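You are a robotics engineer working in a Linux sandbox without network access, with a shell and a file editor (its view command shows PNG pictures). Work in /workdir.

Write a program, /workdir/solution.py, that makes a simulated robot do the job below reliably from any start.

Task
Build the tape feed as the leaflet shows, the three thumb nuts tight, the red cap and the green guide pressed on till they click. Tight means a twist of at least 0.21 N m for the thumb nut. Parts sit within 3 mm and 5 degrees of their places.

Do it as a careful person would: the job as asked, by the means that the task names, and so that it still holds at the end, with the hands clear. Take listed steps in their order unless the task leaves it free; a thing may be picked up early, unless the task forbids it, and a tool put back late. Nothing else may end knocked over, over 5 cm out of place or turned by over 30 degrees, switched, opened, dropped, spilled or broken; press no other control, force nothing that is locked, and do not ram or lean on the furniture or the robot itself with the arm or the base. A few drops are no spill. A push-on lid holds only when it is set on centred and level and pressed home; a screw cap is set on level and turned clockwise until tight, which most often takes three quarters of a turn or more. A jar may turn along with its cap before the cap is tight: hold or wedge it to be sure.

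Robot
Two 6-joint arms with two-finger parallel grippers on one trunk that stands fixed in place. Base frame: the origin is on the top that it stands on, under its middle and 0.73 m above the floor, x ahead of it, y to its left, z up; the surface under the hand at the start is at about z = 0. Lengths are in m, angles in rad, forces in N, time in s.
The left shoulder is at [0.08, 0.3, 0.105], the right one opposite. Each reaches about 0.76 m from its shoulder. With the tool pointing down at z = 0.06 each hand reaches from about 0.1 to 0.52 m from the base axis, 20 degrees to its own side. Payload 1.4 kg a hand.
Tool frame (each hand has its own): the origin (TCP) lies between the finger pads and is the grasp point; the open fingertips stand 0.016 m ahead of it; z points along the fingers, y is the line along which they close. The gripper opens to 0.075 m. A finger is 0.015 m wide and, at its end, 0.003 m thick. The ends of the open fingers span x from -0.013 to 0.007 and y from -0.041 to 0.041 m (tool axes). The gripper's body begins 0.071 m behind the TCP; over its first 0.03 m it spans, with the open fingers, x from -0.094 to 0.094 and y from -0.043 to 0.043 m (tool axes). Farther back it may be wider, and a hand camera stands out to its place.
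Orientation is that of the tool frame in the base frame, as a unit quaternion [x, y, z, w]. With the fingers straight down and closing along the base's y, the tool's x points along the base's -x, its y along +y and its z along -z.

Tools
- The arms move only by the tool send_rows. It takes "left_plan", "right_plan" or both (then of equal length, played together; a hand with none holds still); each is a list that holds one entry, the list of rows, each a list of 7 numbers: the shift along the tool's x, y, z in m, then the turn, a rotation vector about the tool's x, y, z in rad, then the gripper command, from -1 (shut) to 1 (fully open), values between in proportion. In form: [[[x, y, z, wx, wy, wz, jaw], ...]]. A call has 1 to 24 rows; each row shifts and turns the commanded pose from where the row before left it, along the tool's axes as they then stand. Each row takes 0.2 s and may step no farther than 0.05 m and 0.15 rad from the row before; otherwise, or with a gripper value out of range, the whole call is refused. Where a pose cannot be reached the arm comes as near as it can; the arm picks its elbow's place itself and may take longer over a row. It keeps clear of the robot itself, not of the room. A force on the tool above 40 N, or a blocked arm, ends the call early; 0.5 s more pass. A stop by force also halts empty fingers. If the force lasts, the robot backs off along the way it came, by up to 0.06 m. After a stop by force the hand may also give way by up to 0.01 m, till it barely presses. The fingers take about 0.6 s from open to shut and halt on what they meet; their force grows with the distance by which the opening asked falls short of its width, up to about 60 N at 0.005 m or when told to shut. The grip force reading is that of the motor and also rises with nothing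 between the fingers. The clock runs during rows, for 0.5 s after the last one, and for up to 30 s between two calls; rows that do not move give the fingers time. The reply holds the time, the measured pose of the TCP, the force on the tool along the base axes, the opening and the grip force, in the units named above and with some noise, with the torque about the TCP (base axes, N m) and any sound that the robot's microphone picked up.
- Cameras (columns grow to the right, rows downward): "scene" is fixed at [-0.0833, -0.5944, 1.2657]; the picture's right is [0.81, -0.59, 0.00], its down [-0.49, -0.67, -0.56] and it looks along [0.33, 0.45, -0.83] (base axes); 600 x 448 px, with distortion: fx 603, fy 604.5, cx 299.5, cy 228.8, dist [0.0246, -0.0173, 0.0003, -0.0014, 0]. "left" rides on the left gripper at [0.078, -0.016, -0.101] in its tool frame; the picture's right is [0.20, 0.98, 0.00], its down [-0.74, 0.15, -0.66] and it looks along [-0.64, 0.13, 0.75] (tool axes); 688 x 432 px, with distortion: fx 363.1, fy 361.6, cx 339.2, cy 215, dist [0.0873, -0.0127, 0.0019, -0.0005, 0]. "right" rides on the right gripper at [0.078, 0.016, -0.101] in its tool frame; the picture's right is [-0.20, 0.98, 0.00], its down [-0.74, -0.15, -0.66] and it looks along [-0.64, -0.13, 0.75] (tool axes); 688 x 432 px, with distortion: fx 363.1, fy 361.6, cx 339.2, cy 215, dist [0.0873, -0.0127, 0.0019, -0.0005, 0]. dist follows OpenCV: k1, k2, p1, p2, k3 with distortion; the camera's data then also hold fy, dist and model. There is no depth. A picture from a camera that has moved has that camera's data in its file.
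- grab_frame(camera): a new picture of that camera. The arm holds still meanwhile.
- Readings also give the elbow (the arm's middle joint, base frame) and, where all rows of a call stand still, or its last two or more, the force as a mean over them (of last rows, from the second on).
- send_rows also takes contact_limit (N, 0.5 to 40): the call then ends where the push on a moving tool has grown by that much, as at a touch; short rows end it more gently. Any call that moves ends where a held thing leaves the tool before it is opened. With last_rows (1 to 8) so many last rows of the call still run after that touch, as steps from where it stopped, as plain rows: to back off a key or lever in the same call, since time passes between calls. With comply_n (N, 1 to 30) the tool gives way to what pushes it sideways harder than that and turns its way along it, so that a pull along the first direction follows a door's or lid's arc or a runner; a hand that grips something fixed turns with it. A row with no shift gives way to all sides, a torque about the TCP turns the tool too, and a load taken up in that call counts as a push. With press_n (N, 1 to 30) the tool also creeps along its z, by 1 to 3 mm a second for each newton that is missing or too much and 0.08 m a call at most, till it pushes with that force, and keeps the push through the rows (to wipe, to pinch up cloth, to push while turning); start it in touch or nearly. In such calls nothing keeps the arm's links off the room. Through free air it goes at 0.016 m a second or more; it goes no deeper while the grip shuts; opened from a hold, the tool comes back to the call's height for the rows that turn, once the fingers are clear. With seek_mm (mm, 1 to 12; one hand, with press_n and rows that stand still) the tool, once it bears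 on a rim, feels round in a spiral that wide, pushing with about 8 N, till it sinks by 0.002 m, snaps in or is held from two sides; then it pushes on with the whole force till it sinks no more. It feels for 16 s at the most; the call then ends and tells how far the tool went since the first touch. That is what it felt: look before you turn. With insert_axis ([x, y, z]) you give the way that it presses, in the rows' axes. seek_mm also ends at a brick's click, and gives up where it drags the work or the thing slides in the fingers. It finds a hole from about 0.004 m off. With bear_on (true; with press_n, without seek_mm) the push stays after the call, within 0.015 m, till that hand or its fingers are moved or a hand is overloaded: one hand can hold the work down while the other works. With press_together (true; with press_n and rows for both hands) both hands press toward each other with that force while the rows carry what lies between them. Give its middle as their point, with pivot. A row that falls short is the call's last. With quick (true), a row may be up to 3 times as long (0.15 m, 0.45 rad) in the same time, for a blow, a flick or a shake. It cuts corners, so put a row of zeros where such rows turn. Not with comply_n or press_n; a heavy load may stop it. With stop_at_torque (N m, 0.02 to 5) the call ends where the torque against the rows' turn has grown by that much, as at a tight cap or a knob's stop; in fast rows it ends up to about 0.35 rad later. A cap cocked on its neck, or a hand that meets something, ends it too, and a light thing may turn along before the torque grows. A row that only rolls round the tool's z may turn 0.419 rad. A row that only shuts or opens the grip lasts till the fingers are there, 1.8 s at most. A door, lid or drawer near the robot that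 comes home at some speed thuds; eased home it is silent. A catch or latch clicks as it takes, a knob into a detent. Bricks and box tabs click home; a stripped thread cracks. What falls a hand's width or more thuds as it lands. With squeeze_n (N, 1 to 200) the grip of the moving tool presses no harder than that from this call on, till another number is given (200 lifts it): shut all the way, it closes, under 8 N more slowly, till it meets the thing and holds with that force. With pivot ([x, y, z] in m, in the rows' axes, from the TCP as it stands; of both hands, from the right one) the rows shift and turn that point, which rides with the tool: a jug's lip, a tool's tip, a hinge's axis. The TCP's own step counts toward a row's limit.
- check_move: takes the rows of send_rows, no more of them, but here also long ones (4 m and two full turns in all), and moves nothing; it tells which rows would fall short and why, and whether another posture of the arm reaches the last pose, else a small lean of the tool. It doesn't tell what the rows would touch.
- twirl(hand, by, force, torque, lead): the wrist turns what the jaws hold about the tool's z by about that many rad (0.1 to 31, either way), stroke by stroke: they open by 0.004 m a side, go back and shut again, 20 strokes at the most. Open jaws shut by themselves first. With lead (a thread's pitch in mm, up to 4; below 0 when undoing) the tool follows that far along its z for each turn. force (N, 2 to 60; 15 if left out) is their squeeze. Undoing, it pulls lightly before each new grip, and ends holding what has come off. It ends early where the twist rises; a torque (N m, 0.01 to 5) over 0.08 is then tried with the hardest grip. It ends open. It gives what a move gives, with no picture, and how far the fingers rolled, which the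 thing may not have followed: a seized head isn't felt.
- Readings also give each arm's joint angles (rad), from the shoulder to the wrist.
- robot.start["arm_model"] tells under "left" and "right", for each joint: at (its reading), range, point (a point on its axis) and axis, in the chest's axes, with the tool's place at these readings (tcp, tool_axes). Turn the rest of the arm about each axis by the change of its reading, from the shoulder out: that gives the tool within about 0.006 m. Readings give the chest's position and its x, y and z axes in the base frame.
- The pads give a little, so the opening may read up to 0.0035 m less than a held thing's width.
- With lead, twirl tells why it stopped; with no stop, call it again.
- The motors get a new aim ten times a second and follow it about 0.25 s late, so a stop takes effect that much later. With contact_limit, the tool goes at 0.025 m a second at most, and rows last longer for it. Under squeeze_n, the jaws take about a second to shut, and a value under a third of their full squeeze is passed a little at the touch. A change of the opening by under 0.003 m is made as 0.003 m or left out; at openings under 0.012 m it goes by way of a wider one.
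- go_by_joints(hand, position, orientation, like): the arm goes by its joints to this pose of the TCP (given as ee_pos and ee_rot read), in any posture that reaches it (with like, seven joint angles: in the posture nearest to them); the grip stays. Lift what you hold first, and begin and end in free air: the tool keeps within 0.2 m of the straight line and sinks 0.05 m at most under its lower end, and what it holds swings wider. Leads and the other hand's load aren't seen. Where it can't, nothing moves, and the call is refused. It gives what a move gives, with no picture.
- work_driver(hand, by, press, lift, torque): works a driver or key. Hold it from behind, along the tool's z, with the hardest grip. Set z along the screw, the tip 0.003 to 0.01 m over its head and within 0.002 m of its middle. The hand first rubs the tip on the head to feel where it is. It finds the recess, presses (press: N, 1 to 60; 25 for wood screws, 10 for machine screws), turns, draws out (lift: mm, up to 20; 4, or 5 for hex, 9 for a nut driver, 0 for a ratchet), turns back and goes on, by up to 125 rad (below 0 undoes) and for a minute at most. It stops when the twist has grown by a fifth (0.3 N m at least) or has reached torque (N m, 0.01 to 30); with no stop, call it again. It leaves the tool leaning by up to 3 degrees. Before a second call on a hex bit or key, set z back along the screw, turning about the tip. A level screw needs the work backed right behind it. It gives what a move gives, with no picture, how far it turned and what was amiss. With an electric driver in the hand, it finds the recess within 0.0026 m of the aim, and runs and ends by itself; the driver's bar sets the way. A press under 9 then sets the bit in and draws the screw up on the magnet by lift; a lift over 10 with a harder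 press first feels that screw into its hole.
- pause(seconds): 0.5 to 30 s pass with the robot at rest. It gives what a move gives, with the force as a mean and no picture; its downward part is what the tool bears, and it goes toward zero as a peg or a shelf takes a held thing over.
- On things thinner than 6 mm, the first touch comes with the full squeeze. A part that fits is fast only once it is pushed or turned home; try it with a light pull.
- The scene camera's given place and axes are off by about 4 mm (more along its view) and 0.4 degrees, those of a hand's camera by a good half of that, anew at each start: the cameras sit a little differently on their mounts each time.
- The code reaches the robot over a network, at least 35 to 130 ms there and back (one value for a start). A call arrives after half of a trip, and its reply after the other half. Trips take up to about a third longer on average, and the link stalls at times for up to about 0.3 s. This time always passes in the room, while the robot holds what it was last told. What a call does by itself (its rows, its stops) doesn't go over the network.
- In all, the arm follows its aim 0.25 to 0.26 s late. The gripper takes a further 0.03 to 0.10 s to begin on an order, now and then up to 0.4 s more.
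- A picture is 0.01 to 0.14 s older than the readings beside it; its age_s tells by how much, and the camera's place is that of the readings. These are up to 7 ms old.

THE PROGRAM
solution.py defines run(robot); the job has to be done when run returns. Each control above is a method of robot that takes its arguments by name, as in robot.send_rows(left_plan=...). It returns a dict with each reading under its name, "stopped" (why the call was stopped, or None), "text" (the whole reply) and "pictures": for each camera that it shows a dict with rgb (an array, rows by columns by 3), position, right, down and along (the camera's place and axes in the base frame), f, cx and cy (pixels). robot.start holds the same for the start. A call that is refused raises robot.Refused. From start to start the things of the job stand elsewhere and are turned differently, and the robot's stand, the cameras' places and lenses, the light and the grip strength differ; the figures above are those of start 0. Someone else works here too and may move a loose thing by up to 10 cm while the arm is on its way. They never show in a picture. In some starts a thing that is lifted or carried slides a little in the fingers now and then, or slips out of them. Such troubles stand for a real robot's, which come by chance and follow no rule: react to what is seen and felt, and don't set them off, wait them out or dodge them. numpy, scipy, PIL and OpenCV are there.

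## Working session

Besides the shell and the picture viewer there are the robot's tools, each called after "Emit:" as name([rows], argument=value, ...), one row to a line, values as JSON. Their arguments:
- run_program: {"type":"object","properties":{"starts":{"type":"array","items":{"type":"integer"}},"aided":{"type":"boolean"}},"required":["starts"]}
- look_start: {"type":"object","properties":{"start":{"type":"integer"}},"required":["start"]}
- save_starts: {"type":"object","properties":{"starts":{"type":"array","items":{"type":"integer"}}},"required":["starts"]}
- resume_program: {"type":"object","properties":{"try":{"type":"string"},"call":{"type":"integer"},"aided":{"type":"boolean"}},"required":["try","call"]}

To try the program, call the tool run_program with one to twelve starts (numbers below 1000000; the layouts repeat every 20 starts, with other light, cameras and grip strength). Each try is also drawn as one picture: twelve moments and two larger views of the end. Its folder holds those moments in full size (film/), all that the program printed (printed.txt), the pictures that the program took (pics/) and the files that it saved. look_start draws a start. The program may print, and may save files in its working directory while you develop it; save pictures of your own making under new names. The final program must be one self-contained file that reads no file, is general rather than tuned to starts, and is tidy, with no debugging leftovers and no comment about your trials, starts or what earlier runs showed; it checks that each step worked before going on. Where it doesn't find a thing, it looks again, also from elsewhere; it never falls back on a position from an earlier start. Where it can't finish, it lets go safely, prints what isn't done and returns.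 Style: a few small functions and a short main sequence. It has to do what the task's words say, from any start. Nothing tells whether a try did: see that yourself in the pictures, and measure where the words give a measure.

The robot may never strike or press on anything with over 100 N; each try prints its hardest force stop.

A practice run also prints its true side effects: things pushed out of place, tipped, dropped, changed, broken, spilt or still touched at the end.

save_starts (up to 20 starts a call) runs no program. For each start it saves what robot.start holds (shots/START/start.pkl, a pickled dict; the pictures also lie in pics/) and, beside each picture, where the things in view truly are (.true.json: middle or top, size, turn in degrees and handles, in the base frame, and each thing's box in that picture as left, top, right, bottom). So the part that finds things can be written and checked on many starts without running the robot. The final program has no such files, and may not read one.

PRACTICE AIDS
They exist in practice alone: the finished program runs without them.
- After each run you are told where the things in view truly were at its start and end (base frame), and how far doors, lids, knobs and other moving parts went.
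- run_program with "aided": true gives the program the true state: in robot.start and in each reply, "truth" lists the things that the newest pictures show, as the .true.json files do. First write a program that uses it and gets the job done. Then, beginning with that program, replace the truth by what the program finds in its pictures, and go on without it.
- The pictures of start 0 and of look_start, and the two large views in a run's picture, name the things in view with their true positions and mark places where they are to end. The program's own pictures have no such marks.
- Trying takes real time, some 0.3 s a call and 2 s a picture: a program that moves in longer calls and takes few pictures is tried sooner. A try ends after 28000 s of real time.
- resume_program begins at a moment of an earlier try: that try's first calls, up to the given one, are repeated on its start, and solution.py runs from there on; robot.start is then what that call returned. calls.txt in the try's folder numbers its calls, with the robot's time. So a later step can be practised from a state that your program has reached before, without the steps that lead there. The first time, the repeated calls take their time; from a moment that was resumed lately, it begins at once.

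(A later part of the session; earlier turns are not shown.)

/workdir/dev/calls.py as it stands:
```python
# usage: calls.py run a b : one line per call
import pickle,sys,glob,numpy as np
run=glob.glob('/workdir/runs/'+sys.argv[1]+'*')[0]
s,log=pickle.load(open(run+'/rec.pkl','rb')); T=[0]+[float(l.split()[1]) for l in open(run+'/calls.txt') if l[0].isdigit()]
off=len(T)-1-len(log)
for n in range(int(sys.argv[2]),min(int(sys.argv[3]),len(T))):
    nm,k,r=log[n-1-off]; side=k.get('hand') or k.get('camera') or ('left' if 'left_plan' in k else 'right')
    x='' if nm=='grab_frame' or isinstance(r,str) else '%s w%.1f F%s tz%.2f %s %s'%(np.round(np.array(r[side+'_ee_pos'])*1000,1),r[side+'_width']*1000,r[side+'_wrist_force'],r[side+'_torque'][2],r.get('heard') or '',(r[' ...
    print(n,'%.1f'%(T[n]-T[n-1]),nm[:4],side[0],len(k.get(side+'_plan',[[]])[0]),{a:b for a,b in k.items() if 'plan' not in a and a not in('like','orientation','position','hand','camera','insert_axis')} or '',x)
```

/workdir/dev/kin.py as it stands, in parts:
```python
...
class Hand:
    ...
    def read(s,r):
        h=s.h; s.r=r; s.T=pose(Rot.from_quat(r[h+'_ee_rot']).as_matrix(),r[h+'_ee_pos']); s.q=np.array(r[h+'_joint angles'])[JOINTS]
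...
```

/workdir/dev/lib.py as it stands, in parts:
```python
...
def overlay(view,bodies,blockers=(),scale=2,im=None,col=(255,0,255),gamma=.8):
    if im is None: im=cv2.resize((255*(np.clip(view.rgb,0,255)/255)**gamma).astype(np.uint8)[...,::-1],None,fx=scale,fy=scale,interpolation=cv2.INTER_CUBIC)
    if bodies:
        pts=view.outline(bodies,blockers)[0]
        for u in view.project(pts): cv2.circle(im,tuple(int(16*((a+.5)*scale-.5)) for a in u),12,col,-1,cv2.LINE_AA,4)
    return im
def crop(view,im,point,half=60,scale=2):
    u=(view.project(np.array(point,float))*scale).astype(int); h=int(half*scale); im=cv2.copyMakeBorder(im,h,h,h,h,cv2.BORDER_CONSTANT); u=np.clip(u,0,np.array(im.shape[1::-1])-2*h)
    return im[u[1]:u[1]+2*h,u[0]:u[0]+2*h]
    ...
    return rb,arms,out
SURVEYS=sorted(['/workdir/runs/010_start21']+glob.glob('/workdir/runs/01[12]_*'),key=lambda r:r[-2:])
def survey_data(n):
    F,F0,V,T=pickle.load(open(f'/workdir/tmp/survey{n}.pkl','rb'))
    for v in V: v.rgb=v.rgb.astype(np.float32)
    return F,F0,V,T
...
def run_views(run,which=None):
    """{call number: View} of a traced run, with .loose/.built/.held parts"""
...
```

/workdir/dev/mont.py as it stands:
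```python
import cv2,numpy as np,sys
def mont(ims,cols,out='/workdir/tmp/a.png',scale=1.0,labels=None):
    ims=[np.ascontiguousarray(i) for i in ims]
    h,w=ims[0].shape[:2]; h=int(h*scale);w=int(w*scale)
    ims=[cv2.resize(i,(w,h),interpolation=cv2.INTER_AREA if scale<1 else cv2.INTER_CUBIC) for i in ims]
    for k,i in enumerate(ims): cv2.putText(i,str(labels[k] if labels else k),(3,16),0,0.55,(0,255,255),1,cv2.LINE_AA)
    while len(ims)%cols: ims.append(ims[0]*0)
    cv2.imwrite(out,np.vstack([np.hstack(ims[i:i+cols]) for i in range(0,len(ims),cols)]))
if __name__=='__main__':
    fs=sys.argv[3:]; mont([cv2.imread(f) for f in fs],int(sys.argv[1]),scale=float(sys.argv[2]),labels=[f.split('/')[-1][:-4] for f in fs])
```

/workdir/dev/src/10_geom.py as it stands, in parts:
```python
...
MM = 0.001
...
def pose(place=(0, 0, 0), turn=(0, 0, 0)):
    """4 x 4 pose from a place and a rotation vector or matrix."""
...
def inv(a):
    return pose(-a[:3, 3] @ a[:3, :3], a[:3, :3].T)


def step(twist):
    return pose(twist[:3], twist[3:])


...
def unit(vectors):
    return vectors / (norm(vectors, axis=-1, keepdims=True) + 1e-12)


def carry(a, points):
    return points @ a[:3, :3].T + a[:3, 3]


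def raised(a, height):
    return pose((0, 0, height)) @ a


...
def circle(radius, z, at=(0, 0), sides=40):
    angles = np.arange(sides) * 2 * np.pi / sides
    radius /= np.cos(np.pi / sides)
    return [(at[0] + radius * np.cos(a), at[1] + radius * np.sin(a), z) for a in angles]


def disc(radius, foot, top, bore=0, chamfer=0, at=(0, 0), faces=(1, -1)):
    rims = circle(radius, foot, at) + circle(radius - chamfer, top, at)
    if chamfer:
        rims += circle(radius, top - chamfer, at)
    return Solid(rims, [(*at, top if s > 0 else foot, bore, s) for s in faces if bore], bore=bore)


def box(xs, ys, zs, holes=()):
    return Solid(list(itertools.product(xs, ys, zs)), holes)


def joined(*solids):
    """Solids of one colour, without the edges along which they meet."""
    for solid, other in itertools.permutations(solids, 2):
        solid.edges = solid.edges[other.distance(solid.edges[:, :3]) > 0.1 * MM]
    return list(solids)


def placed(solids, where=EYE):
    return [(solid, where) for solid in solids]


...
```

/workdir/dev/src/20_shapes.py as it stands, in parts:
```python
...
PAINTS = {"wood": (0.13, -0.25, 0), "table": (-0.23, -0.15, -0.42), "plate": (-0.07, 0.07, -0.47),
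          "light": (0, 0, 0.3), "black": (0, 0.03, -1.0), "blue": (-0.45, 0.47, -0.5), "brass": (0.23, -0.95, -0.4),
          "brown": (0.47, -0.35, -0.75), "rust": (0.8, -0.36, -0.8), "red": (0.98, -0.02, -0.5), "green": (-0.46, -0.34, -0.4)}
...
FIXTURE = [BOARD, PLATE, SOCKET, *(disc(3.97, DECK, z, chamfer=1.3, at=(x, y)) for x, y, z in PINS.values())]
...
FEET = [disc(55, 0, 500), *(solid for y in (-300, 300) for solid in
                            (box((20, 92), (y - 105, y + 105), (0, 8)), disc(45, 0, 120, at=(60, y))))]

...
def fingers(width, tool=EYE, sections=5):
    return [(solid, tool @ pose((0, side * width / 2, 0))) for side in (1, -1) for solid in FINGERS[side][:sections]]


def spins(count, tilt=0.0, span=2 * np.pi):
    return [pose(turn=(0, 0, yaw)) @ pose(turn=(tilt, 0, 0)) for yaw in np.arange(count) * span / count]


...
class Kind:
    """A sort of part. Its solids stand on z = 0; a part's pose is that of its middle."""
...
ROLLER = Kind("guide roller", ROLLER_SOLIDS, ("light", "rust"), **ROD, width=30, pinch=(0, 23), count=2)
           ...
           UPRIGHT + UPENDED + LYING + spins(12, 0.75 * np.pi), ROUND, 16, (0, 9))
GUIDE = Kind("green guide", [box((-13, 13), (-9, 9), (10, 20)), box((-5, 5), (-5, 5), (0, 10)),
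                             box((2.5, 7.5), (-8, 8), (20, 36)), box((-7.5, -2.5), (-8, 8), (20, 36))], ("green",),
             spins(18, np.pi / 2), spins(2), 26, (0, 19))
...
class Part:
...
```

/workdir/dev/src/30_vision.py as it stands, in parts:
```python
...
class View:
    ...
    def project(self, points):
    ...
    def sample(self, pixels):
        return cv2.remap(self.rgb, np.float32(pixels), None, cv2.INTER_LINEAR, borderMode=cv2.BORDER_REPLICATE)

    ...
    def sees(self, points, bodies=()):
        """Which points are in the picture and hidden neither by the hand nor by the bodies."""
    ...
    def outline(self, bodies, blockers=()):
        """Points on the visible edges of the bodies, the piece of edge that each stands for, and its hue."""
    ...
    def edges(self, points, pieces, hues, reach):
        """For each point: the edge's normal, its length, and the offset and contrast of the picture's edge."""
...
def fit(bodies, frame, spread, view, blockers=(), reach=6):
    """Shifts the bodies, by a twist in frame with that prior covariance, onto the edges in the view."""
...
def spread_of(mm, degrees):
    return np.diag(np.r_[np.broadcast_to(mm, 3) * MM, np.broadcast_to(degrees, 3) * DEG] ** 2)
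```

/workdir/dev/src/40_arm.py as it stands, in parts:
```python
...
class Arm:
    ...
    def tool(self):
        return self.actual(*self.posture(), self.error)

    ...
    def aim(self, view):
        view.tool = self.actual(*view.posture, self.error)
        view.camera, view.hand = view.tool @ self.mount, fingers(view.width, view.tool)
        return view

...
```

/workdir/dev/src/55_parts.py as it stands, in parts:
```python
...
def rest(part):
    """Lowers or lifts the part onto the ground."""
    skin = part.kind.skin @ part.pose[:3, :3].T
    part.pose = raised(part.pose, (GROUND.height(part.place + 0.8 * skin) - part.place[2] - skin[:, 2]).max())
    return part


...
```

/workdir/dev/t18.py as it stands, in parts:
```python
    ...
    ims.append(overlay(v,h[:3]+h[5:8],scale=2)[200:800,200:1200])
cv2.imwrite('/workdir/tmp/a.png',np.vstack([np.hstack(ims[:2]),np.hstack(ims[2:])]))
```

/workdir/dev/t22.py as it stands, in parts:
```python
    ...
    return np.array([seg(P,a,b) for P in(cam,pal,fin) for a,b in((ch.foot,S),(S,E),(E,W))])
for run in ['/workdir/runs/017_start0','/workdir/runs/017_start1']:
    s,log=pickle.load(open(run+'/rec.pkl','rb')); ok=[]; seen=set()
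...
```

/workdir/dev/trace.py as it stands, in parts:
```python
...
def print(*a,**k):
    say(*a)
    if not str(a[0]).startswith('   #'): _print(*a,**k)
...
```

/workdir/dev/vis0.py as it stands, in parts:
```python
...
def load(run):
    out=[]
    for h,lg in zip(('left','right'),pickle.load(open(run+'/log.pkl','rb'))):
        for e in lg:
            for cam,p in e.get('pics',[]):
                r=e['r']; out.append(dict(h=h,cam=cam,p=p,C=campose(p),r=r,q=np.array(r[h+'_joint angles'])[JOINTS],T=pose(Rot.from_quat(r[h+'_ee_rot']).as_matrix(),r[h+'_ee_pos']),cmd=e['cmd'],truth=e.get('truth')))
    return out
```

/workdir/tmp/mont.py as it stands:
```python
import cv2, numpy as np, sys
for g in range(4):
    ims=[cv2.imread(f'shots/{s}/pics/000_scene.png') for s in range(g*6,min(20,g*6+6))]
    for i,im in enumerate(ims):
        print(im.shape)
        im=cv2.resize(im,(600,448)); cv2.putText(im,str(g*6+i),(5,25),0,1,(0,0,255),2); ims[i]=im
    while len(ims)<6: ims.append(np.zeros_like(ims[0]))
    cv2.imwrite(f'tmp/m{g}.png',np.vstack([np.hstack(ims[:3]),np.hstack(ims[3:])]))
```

```bash
cd /workdir/dev; export OMP_NUM_THREADS=1 OPENBLAS_NUM_THREADS=1; cat > t23.py <<'E'
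from lib import *
ims=[]; G=[]
for run,ns in (('017_start0',[726,732]),('017_start1',[1208,1213,1221,1237,1257,1260,1263,1266,1283,1286])):
    V=run_views('/workdir/runs/'+run,None if False else set(range(min(ns)-2,max(ns)+3)))
    for n in ns:
        n=min(V,key=lambda k:abs(k-n)); v=V[n]
        p=next((p for p in v.held+v.loose if p.kind is GUIDE),None)
        if n>=1257: p=Part(GUIDE,v.tool@pose((0,0,.008),(0,0,0))@pose(turn=(0,np.pi-.2,0))@pose(turn=(0,0,np.pi/2))); v.hand=fingers(v.width,v.tool@pose((0,-.0015,0)))
        for it in range(3):
            m=fit(p.bodies,p.pose,spread_of(4,8),v,[],10 if it==0 else 4); p=Part(GUIDE,p.pose@step(m.shift))
        print(n,m.support); G.append((v,p))
        if len(ims)<9:
            im=overlay(v,p.bodies,scale=5,gamma=.6); im=crop(v,im,p.place,52,5).copy(); cv2.putText(im,str(n),(5,20),0,.7,(0,0,255),2); ims.append(im)
cv2.imwrite('/workdir/tmp/a.png',np.vstack([np.hstack(ims[i:i+3]) for i in (0,3,6)]))
E
python3 t23.py
```

```text
729 0.583169229078235
732 0.6938107284223957
1210 0.7400507041536503
1213 0.8273968220676226
1221 0.6647266518676396
1237 0.49212946075570135
1257 0.34434673085984735
1260 0.37369392313493327
1263 0.36864419746283245
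1266 0.3902311396448429
1283 0.3485991562778352
1286 0.3990055384887208
```

View /workdir/tmp/a.png

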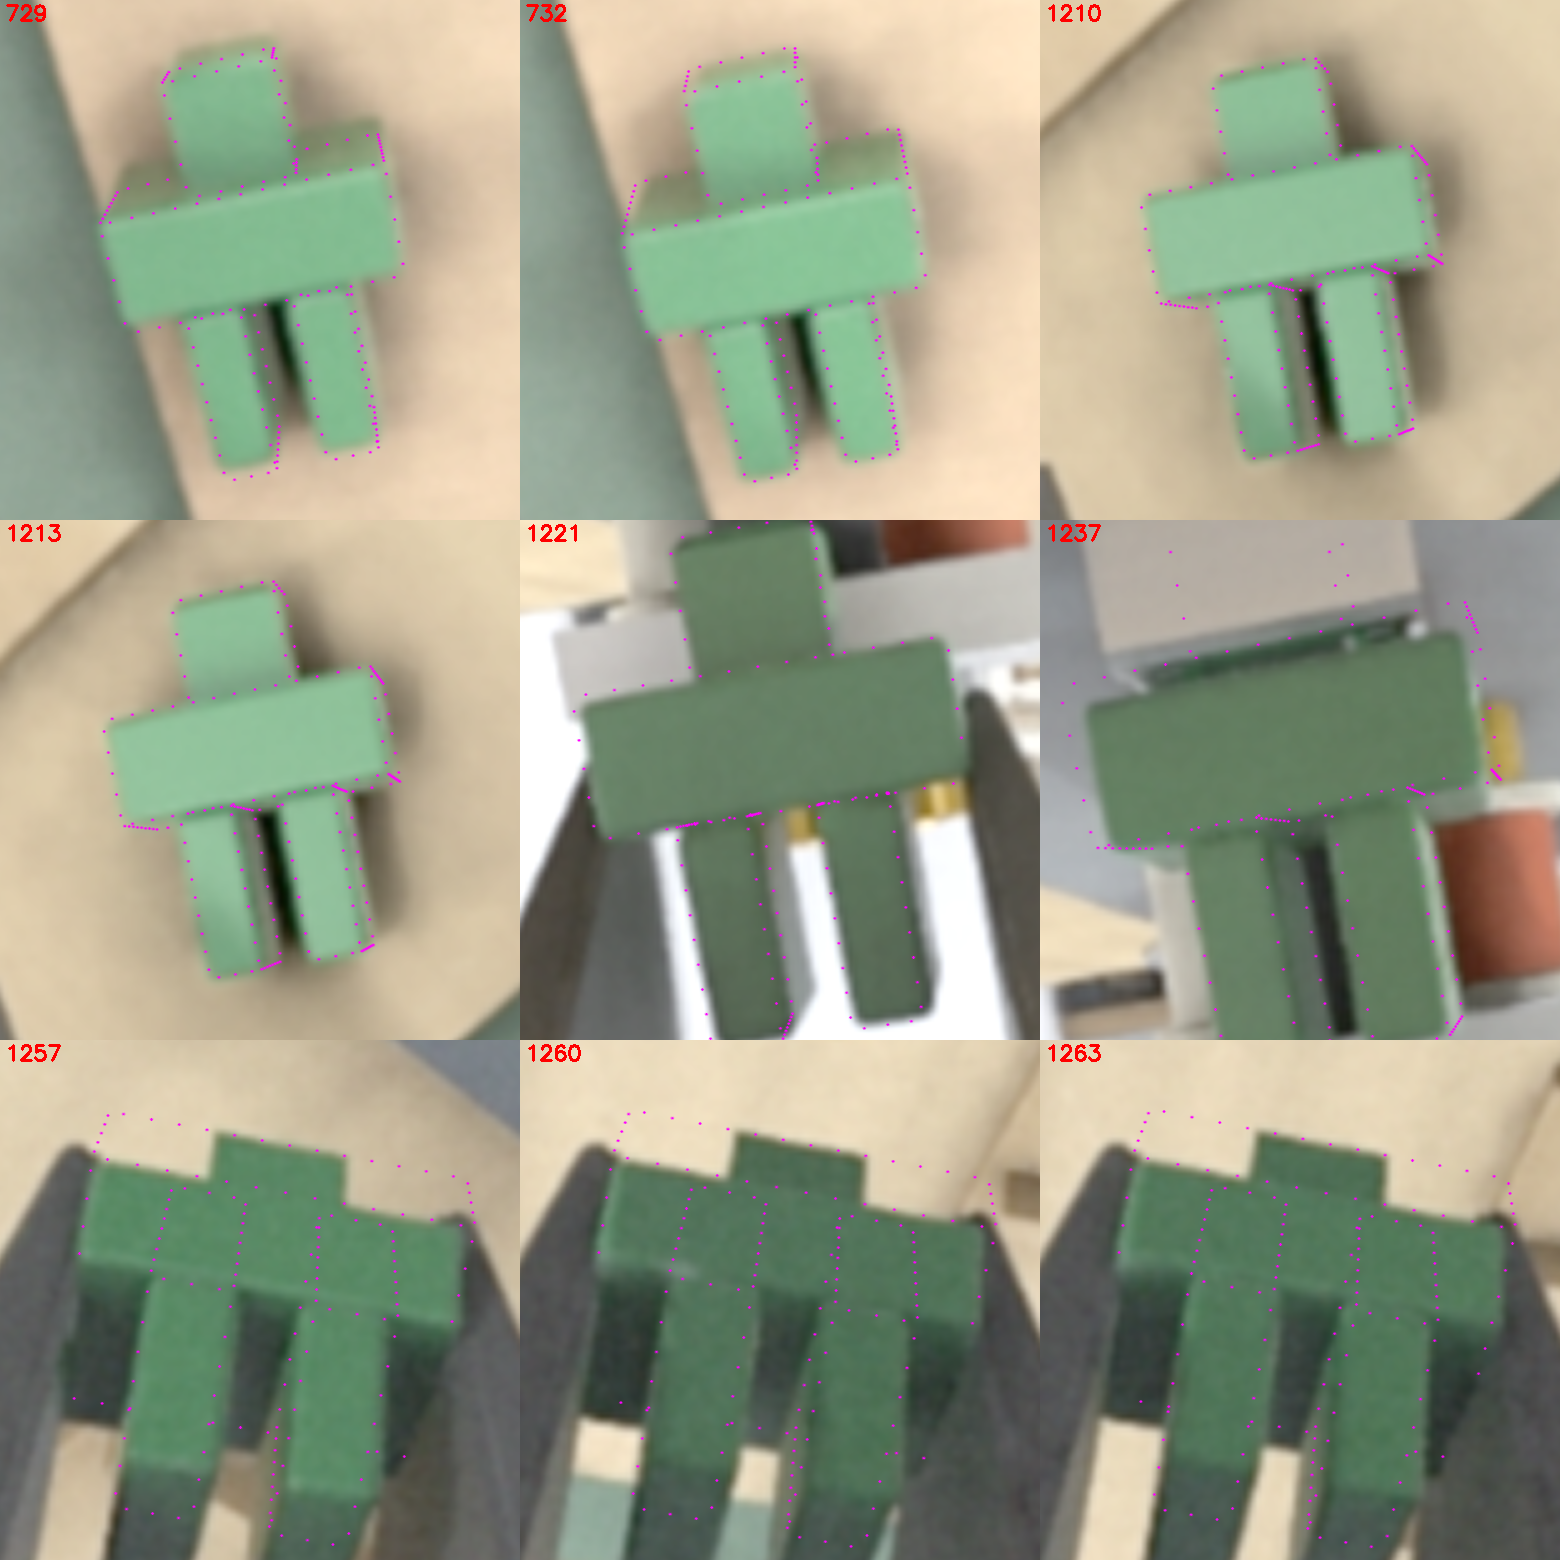

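```bash
cd /workdir/dev; export OMP_NUM_THREADS=1 OPENBLAS_NUM_THREADS=1; cat > t24.py <<'E'
from lib import *
def mk(d):
    px,py,pl,ft,a,b,c,H=d
    S=[box((-13, 13), (-9, 9), (pl, ft)), box((-px, px), (-py, py), (0, pl)), box((a, b), (-c, c), (ft, H)), box((-b, -a), (-c, c), (ft, H))]
    for s in S: s.hue=PAINTS['green'][:2]
    return S
F=pose((0,0,-.018)); d=np.array([5,5,11,20,2.5,7.5,8.5,36.]); G=[]
for run,ns in (('017_start0',[729,732,735]),('017_start1',[1210,1213,1221,1227,1237,1257,1260,1266])):
    V=run_views('/workdir/runs/'+run,ns)
    for n in ns:
        if n not in V: continue
        v=V[n]; p=next((p for p in v.held+v.loose if p.kind is GUIDE),None); bl=placed(FIXTURE[2:3]) if n==1237 else []
        st=[p.pose] if n<1257 else [v.tool@pose((x,-.001,z))@pose(turn=(0,np.pi-.2,0))@pose(turn=(0,0,np.pi/2)) for x in(-.004,0,.004) for z in (0,.004,.008,.012)]
        if n>=1257: v.hand=fingers(v.width,v.tool@pose((0,-.0015,0)))
        R=[]
        for P in st:
            for it in range(3): m=fit(placed(mk(d),P@F),P,spread_of(4,8),v,bl,6 if it==0 else 3); P=P@step(m.shift)
            R.append((m.support,P))
        s,P=max(R,key=lambda r:r[0]); print(n,s); G.append([v,P,bl,n])
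for it in range(6):
    A=np.eye(8)*.3; b=np.zeros(8); S=mk(d); sup=[]
    for g in G:
        v,P,bl,n=g; m=fit(placed(S,P@F),P,spread_of(4,8),v,bl,3); g[1]=P=P@step(m.shift); sup.append(m.support)
        pts,pc,hu=v.outline(placed(S,P@F),bl); nr,ln,off,con=v.edges(pts,pc,hu,2); L=carry(inv(P@F),pts)*1000
        J=[]
        def dp(D): return ((v.project(pts+(D*1e-5)@P[:3,:3].T)-v.project(pts))*nr).sum(1)/1e-2
        near=lambda x,y:np.abs(np.abs(x)-y)<.02; ex,ey,ez=np.eye(3); sx,sy=np.sign(L[:,:1]),np.sign(L[:,1:2]); peg=(L[:,2]<=d[2]+.01)&(np.abs(L[:,0])<=d[0]+.01)&(np.abs(L[:,1])<=d[1]+.01); pr=(L[:,2]>=d[3]-.01)&(np.abs(L[:,0])<=d[5]+.01)&(np.abs(L[:,1])<=d[6]+.01)
        for mask,dirn in ((peg&near(L[:,0],d[0]),sx*ex),(peg&near(L[:,1],d[1]),sy*ey),(near(L[:,2],d[2]),ez),(near(L[:,2],d[3]),ez),(pr&near(L[:,0],d[4]),sx*ex),(pr&near(L[:,0],d[5]),sx*ex),(pr&near(L[:,1],d[6]),sy*ey),(near(L[:,2],d[7]),ez)): J.append(dp(mask[:,None]*dirn))
        for e in np.eye(3): J.append(dp(e+0*L))
        for e in np.eye(3): J.append(dp(np.cross(e,L)/20))
        J=np.array(J).T; w=ln*np.clip(con/.3-.15,0,1)/6/(1+(off/.8)**2)**2; N=J.T@(J*w[:,None]); r=J.T@(w*off); K=N[:8,8:]@np.linalg.inv(N[8:,8:]+np.eye(6)*.01)
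        A+=N[:8,:8]-K@N[8:,:8]; b+=r[:8]-K@r[8:]
    x=np.linalg.solve(A,b); x[7]=0; d=d+x; d[6]=min(d[6],8.95); print(d,np.round(sup,2))
ims=[]
for v,P,bl,n in G[1:10]:
    im=overlay(v,placed(mk(d),P@F),bl,scale=4,gamma=.6); im=crop(v,im,P[:3,3],56,4).copy(); cv2.putText(im,str(n),(5,20),0,.7,(0,0,255),2); ims.append(im)
cv2.imwrite('/workdir/tmp/a.png',np.vstack([np.hstack(ims[i:i+3]) for i in (0,3,6)]))
E
python3 t24.py
```

```text
729 0.7771154199447853
732 0.792070660446377
735 0.7828342279068864
1210 0.7593615110631323
1213 0.8101978474001755
1221 0.6843914283389309
1227 0.54095911161505
1237 0.6016358168880896
1257 0.5273640320713766
1260 0.5301893124417824
1266 0.41436280235022843
[ 5.08  4.95 11.12 20.17  2.39  7.59  8.62 36.  ] [0.77 0.82 0.8  0.75 0.81 0.68 0.54 0.6  0.52 0.54 0.43]
[ 5.1   4.95 11.23 20.3   2.31  7.66  8.67 36.  ] [0.87 0.83 0.84 0.77 0.82 0.6  0.57 0.67 0.51 0.58 0.44]
[ 5.11  4.97 11.33 20.39  2.25  7.73  8.68 36.  ] [0.89 0.85 0.87 0.75 0.79 0.61 0.56 0.65 0.53 0.58 0.43]
[ 5.12  4.95 11.39 20.43  2.2   7.78  8.69 36.  ] [0.9  0.87 0.9  0.78 0.81 0.64 0.6  0.67 0.55 0.58 0.43]
[ 5.13  4.93 11.42 20.45  2.17  7.83  8.7  36.  ] [0.92 0.89 0.92 0.78 0.8  0.68 0.65 0.68 0.55 0.59 0.43]
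[ 5.14  4.9  11.42 20.43  2.14  7.87  8.71 36.  ] [0.91 0.9  0.92 0.75 0.78 0.68 0.64 0.68 0.55 0.62 0.42]
```

View /workdir/tmp/a.png

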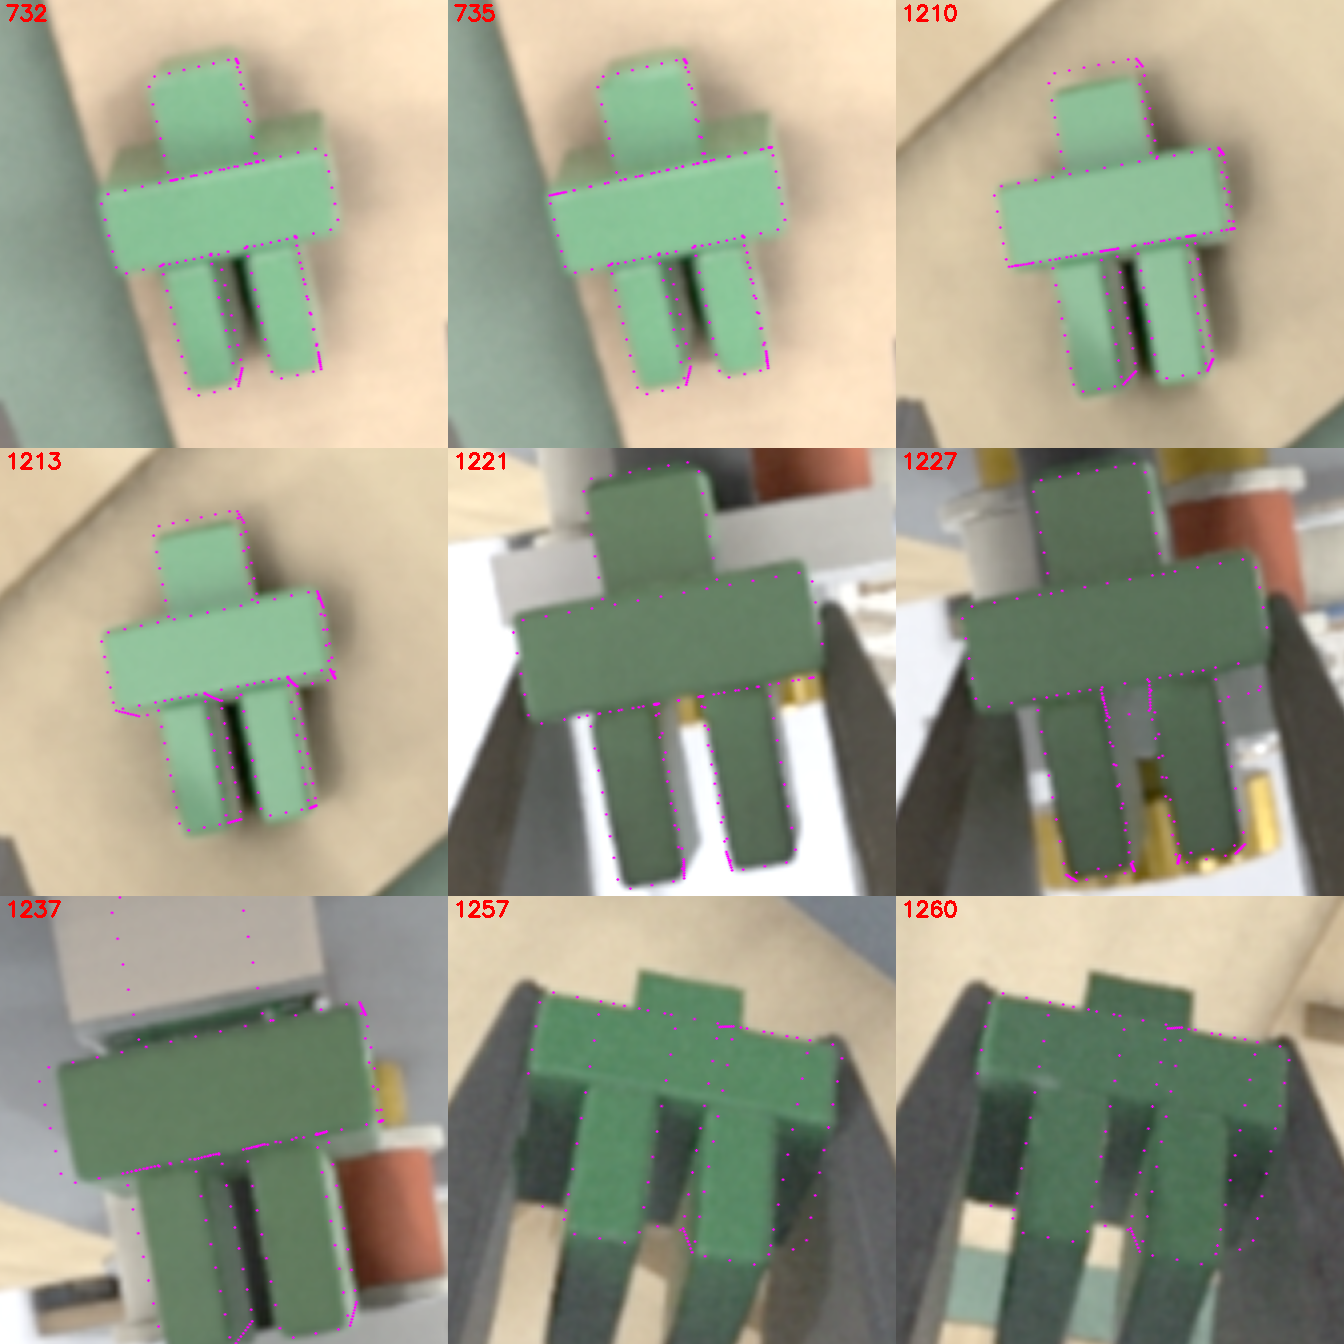

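```bash
cd /workdir/dev; export OMP_NUM_THREADS=1 OPENBLAS_NUM_THREADS=1; python3 - <<'E'
import re
p='/workdir/dev/src/20_shapes.py'; s=open(p).read()
a=s.index('GUIDE = Kind'); b=s.index('KINDS = ')
s=s[:a]+'''GUIDE = Kind("green guide", joined(box((-13, 13), (-9, 9), (10, 20)), box((-5, 5), (-5, 5), (0, 10)),
                                   *(box(xs, (-9, 9), (20, 36)) for xs in ((2.2, 7.8), (-7.8, -2.2)))), ("green",),
             spins(18, np.pi / 2), spins(2), 26, (0, 17))
'''+s[b:]
s=s.replace("disc(45, 0, 120, at=(60, y))","disc(68, 0, 350, at=(60, y))")
open(p,'w').write(s)
E
cat > t24.py <<'E'
from lib import *
ims=[]
for run,ns in (('017_start0',[729,735]),('017_start1',[1210,1213,1221,1227,1237,1257,1260])):
    V=run_views('/workdir/runs/'+run,ns)
    for n in ns:
        v=V[n]; p=next((p for p in v.held+v.loose if p.kind is GUIDE),None); bl=placed(FIXTURE[2:3]) if n==1237 else []
        if n>=1257: v.hand=fingers(v.width,v.tool@pose((0,-.0015,0))); st=[v.tool@pose((x,-.0015,z))@pose(turn=(0,np.pi+.2,0))@pose(turn=(0,0,np.pi/2)) for x in(-.006,-.003,0,.003,.006) for z in (0,.003,.006,.009,.012)]; sp=spread_of((.7,3,3),(3,1.5,1.5))
        elif n in(1221,1227): st=[p.pose]; sp=spread_of((.4,3,3),(3,1.5,1.5))
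        elif n==1237: st=[raised(pose((0,-.152,.040)),h) for h in(0,.002,.004,.006)]; sp=spread_of((1,1,3),2)
        else: st=[rest(Part(GUIDE,pose(p.place,(0,0,np.arctan2(p.pose[1,0],p.pose[0,0])))@pose(turn=(np.pi/2*np.sign(p.pose[2,1]),0,0)))).pose]; sp=spread_of((3,.7,3),(.5,10,.5))
        R=[]
        for P in st:
            m=fit(Part(GUIDE,P).bodies,P,sp,v,bl,6); R.append((m.support,P@step(m.shift),m.shift))
        s,P,sh=max(R,key=lambda r:r[0]); print(n,s,sh*1000,P[:3,3]*1000)
        im=overlay(v,Part(GUIDE,P).bodies,bl,scale=4,gamma=.6); im=crop(v,im,P[:3,3],56,4).copy(); cv2.putText(im,str(n),(5,20),0,.7,(0,0,255),2); ims.append(im)
cv2.imwrite('/workdir/tmp/a.png',np.vstack([np.hstack(ims[i:i+3]) for i in (0,3,6)]))
E
python3 t24.py
```

```text
729 0.7841560403470904 [-0.12 -0.12 -1.37  0.66 -5.16  0.19] [  43.64 -454.38   18.08]
735 0.8106387694107661 [-0.16 -0.09  0.    0.46 11.67 -0.26] [  43.92 -455.75   18.11]
1210 0.8258752972154865 [-0.02 -0.1  -0.06  0.   -4.14  2.09] [ 105.31 -437.22   18.1 ]
1213 0.8524527942087463 [ 0.27 -0.13  0.05  0.21 11.4   1.91] [ 105.43 -437.22   18.07]
1221 0.5894423551098976 [ 0.09 -0.81 -0.13 13.26  9.26 -6.69] [  -0.59 -155.68   74.72]
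1227 0.6629904089100231 [ -0.18   1.58   0.02 -33.56 -10.09 -16.51] [  -3.91 -153.42   58.11]
1237 0.8615879712221047 [ 0.15 -0.02  0.51 -5.23  4.51 46.09] [   0.15 -152.02   42.51]
1257 0.6919347865467702 [ -0.54  -0.85   2.53 -13.14 -20.91   9.85] [ -11.41 -138.76  132.61]
1260 0.7259065317777021 [ -0.61   2.44   2.29 -19.44 -25.6    8.69] [   0.25 -104.56  126.94]
```

View /workdir/tmp/a.png

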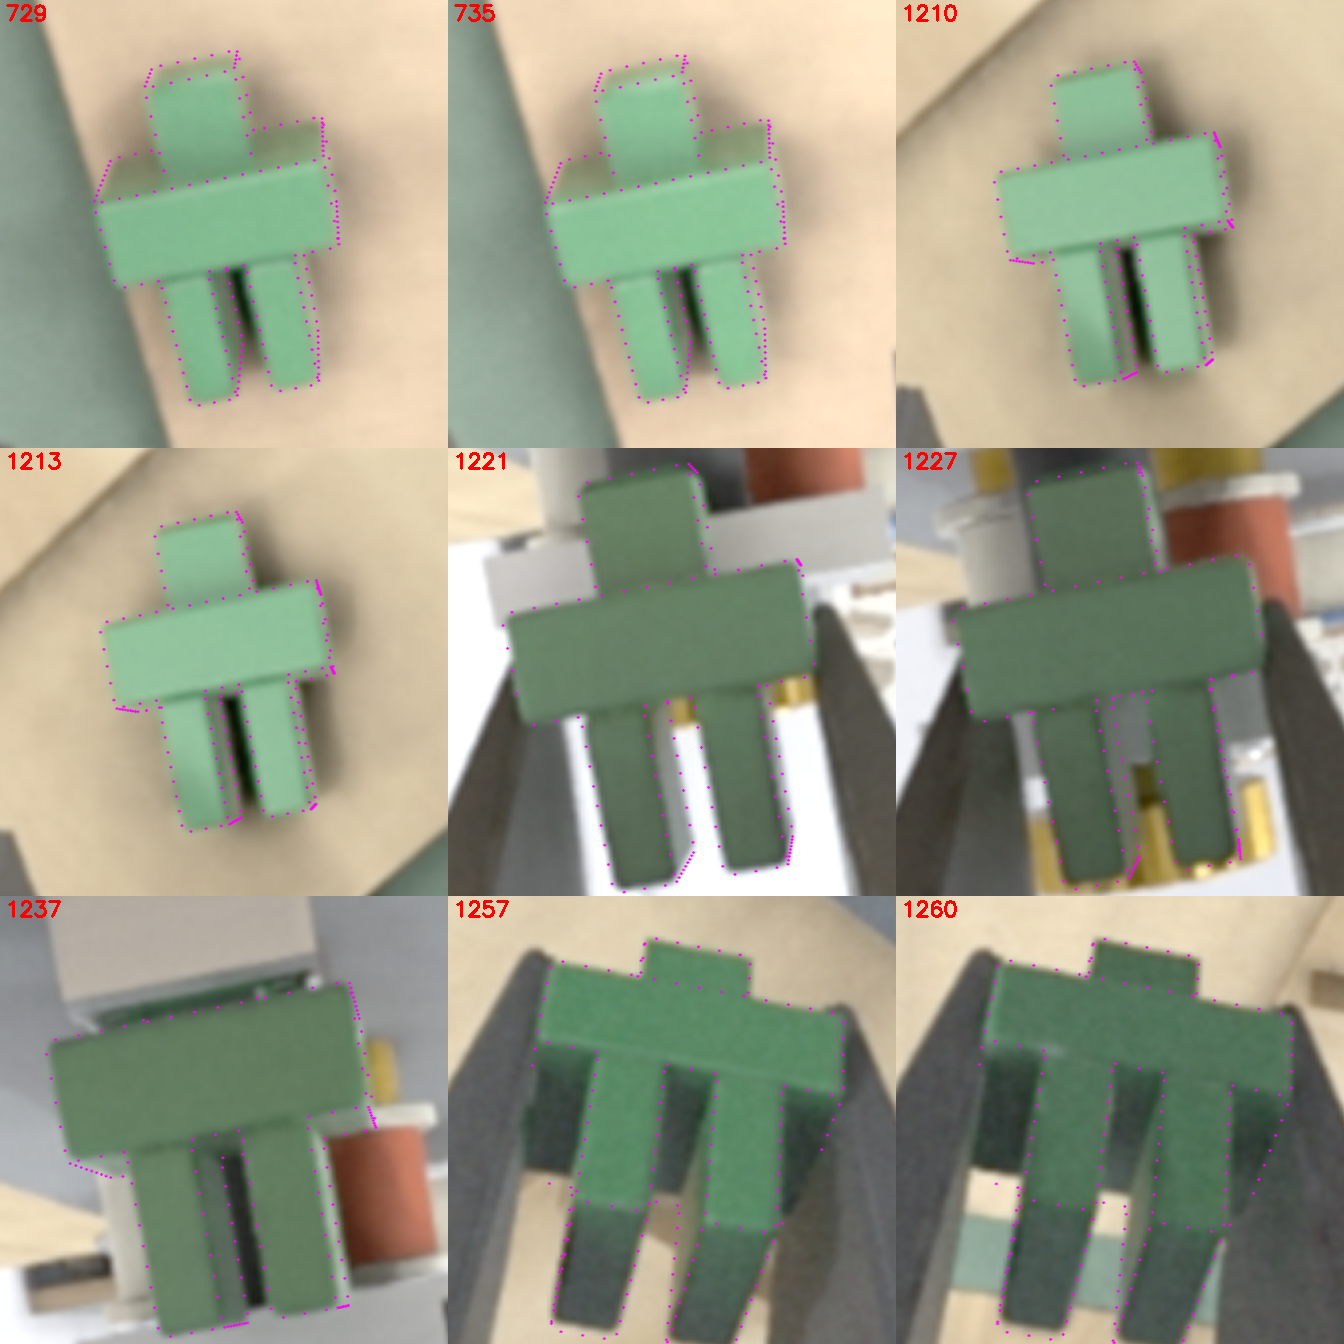

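```bash
cd /workdir/dev; export OMP_NUM_THREADS=1 OPENBLAS_NUM_THREADS=1; sed -i 's/box(xs, (-9, 9), (20, 36))/box(xs, (-8.5, 8.5), (20, 36))/' src/20_shapes.py; cat t12.py; python3 calls.py 017_start1 35 49;python3 calls.py 017_start1 797 806; python3 - <<'E'
import pickle
s,log=pickle.load(open('/workdir/runs/017_start1/rec.pkl','rb'))
print([t['name'] for t in s['truth']]); print(s['truth'][0]); print(log[60][2]['truth'][:2],[t['name'] for t in log[60][2]['truth']])
E
```

```text
from lib import *
L=pickle.load(open('../tmp/layouts.pkl','rb')); K={k.name:k for k in KINDS+[RUBBER]}
def mk(n):
    F,F0,V,T=survey_data(n); b=Bench.__new__(Bench); b.arms=list(dict.fromkeys(v.arm for v in V)); b.built=[]; b.loose=[]
    b.fixed=placed([LEAFLET])+placed(FEET,inv(F)); b.ground=Terrain(placed(FIXTURE+STAND)+b.fixed)
    for v in V: b.review(v.arm.aim(v))
    for a in b.arms: a.q=a.overview(60)
    return b,T
if __name__=='__main__':
  for n in map(int,sys.argv[1:]):
    t0=time.time(); b,T=mk(n); pickle.dump([(p.kind.name,p.pose,p.score) for p in b.loose],open(f'../tmp/loose{n}.pkl','wb'))
    from collections import Counter
    want=Counter(s.kind.name for st in LEAFLET_STEPS for s in st); got=Counter(p.kind.name for p in b.loose)
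    print(n,'%.0fs'%(time.time()-t0),'missing',dict(want-got),'extra',[(p.kind.name,round(p.score,2),(p.place*1000).round()) for p in b.loose if p.kind.name in got-want],'low',[(p.kind.name,round(float(p.score),2)) for p in b.loose if p.score<.6],flush=True)
35 0.1 grab l 0  
36 3.0 send l 9  [489.4 245.9  66.8] w33.9 F[-1.2, 0.0, -0.7] tz-0.02  
37 2.5 send l 9  [490.  246.1  68.7] w33.9 F[0.9, 0.0, -0.7] tz-0.02  
38 1.8 send l 6  [491.2 246.8  37. ] w33.9 F[-0.5, -0.5, 0.1] tz0.02  
39 1.2 send l 2 {'squeeze_n': 55} [496.  245.5  39. ] w0.0 F[1.6, 0.1, 1.1] tz0.02  stopped in row 2 (left hand): the held thing left the tool; the comman
40 2.9 go_b l 0  [496.5 245.4  39. ] w0.0 F[0.0, 0.8, 0.4] tz-0.02  
41 2.8 send l 8  [490.3 246.   82. ] w33.9 F[1.7, 0.2, 0.4] tz0.02  
42 0.1 grab l 0  
43 3.0 send l 9  [493.1 247.5  67.1] w33.9 F[1.5, -1.0, 0.2] tz-0.01  
44 2.4 send l 9  [491.8 248.1  67.7] w33.9 F[3.1, -0.1, 0.5] tz-0.01  
45 1.9 send l 6  [493.8 249.6  39.1] w33.9 F[-2.1, -0.4, -0.7] tz0.00  
46 1.2 send l 2 {'squeeze_n': 55} [494.  248.9  39.1] w0.0 F[-0.7, 0.2, -1.0] tz-0.03  
47 1.2 send l 2  [494.  248.8  39.1] w25.0 F[0.2, -1.0, 1.2] tz-0.01  
48 2.0 send l 7  [493.  248.4  78.9] w25.0 F[0.8, -0.1, -0.7] tz0.00  
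797 2.4 send r 9  [ 417.7 -175.7   75.2] w60.2 F[-0.7, -1.2, 0.0] tz0.01  
798 1.9 send r 6  [ 418.  -175.7   41.6] w60.2 F[-0.2, 0.2, 0.2] tz-0.02  
799 1.2 send r 2 {'squeeze_n': 55} [ 418.  -175.5   41.7] w43.5 F[-0.9, -0.6, 1.0] tz0.03  
800 1.8 send r 6  [ 417.1 -176.5   66. ] w43.5 F[2.2, 0.2, -1.0] tz-0.01  
801 0.8 go_b r 0  [ 416.9 -176.5   65.8] w43.5 F[-0.1, 0.6, -1.6] tz-0.01  
802 2.3 send r 14  [ 417.9 -143.5  105.1] w0.0 F[-0.1, -0.4, 1.1] tz0.01  stopped in row 4 (right hand): the held thing left the tool; the comma
803 1.4 send r 2  [ 417.9 -143.5  105.1] w51.2 F[-0.3, -0.2, -0.2] tz0.03  
804 2.1 send r 7  [ 417.7 -143.6  150.6] w51.2 F[1.1, 0.5, -0.6] tz0.01  
805 0.9 go_b r 0  [ 417.9 -144.   150.5] w51.2 F[-0.8, -0.9, 1.0] tz0.01  
['brake ring', 'reel platter', 'small tape reel', 'reel cover', 'brass spacer', 'guide roller', 'brass spacer', 'rubber roller', 'brass spacer', 'guide roller', 'pillar sleeve', 'pillar sleeve', 'roller bridge', 'thumb nut', 'thumb nut', 'thumb nut']
{'name': 'brake ring', 'centre': [0.448, 0.3, 0.014], 'size': [0.038, 0.038, 0.01], 'yaw': 87.0, 'tilt': 0, 'foot_top_z': [0.009, 0.019]}
[{'name': 'brake ring', 'centre': [0.448, 0.3, 0.014], 'size': [0.038, 0.038, 0.01], 'yaw': 87.0, 'tilt': 0, 'foot_top_z': [0.009, 0.019]}, {'name': 'reel platter', 'centre': [0.313, 0.409, 0.019], 'size': [0.116, 0.116, 0.019], 'yaw': -166.0, 'tilt': 0, 'foot_top_z': [0.009, 0.028]}] ['brake ring', 'reel platter', 'small tape reel', 'reel cover', 'brass spacer', 'guide roller', 'brass spacer', 'rubber roller', 'brass spacer', 'guide roller', 'pillar sleeve', 'pillar sleeve', 'roller bridge', 'thumb nut', 'thumb nut', 'thumb nut']
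```

```bash
cd /workdir/dev; export OMP_NUM_THREADS=1 OPENBLAS_NUM_THREADS=1; cat > t25.py <<'E'
from lib import *
WAIST = np.array([p for z in (-6, 0, 6) for p in circle(12.5, z)]) * MM
rows=[]; F0s={}
for n in range(20,40):
    F,F0,V,T=survey_data(n); F0s[n%20]=np.array(F0)
    P=[Part(ROLLER,p) for k,p,s in pickle.load(open(f'../tmp/loose{n}.pkl','rb')) if 'roller' in k]
    rub=[t for t in T if t['name']=='rubber roller']
    for p in P:
        f0=np.array(F0)[:3,3] if np.ndim(F0)==2 else np.array(F0)
        isr=any(norm((np.array(t['centre'])-f0-p.place)[:2])<.012 for t in rub)
        for v in V:
            v.arm.aim(v); pts=carry(p.pose,WAIST)
            if v.sees(pts).mean()<.9: continue
            fr=pose(p.place); m=fit(p.bodies,fr,spread_of((3,3,.7),1),v,[],5); q=Part(ROLLER,fr@step(m.shift)@inv(fr)@p.pose); pts=carry(q.pose,WAIST)
            pts=pts[v.sees(pts,q.bodies)]
            if len(pts)>3:
                c=v.sample(v.project(pts)[None])[0]; r=c[:,0]/c[:,1]; d=norm(q.place-v.camera[:3,3]); side=norm(np.cross(q.pose[:3,2],unit(q.place-v.camera[:3,3])))
                rows.append((n,isr,len(pts),np.median(r),m.support,side,d))
R=np.array(rows); pickle.dump(F0s,open('../tmp/f0.pkl','wb')); print(F0s[0])
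for lo,hi in((4,10),(10,20),(20,30),(30,40),(40,70)):
    s=(R[:,2]>=lo)&(R[:,2]<hi)
    for isr in(0,1):
        x=R[s&(R[:,1]==isr),3]
        if len(x): print(lo,hi,isr,len(x),np.percentile(x,[0,5,50,95,100]))
print(R[(R[:,1]==1)&(R[:,3]<1.5)&(R[:,2]>=20)]); print(R[(R[:,1]==0)&(R[:,3]>1.2)&(R[:,2]>=20)])
E
python3 t25.py
```

```text
[[1.   0.   0.   0.33]
 [0.   1.   0.   0.14]
 [0.   0.   1.   0.  ]
 [0.   0.   0.   1.  ]]
4 10 0 2 [1.03 1.03 1.03 1.04 1.04]
4 10 1 2 [1.09 1.09 1.1  1.11 1.11]
10 20 0 10 [1.03 1.03 1.06 1.07 1.08]
10 20 1 4 [1.1  1.1  1.11 1.2  1.21]
20 30 0 22 [1.01 1.02 1.06 1.08 1.08]
20 30 1 5 [1.41 1.42 1.52 1.76 1.77]
30 40 0 12 [0.99 1.   1.07 1.11 1.11]
30 40 1 10 [1.52 1.53 1.91 1.97 1.99]
40 70 0 24 [1.   1.02 1.06 1.1  1.12]
40 70 1 21 [1.61 1.67 1.89 2.25 2.4 ]
[[23.    1.   25.    1.41  0.87  0.3   0.3 ]
 [27.    1.   26.    1.45  0.92  0.31  0.31]]
[]
```

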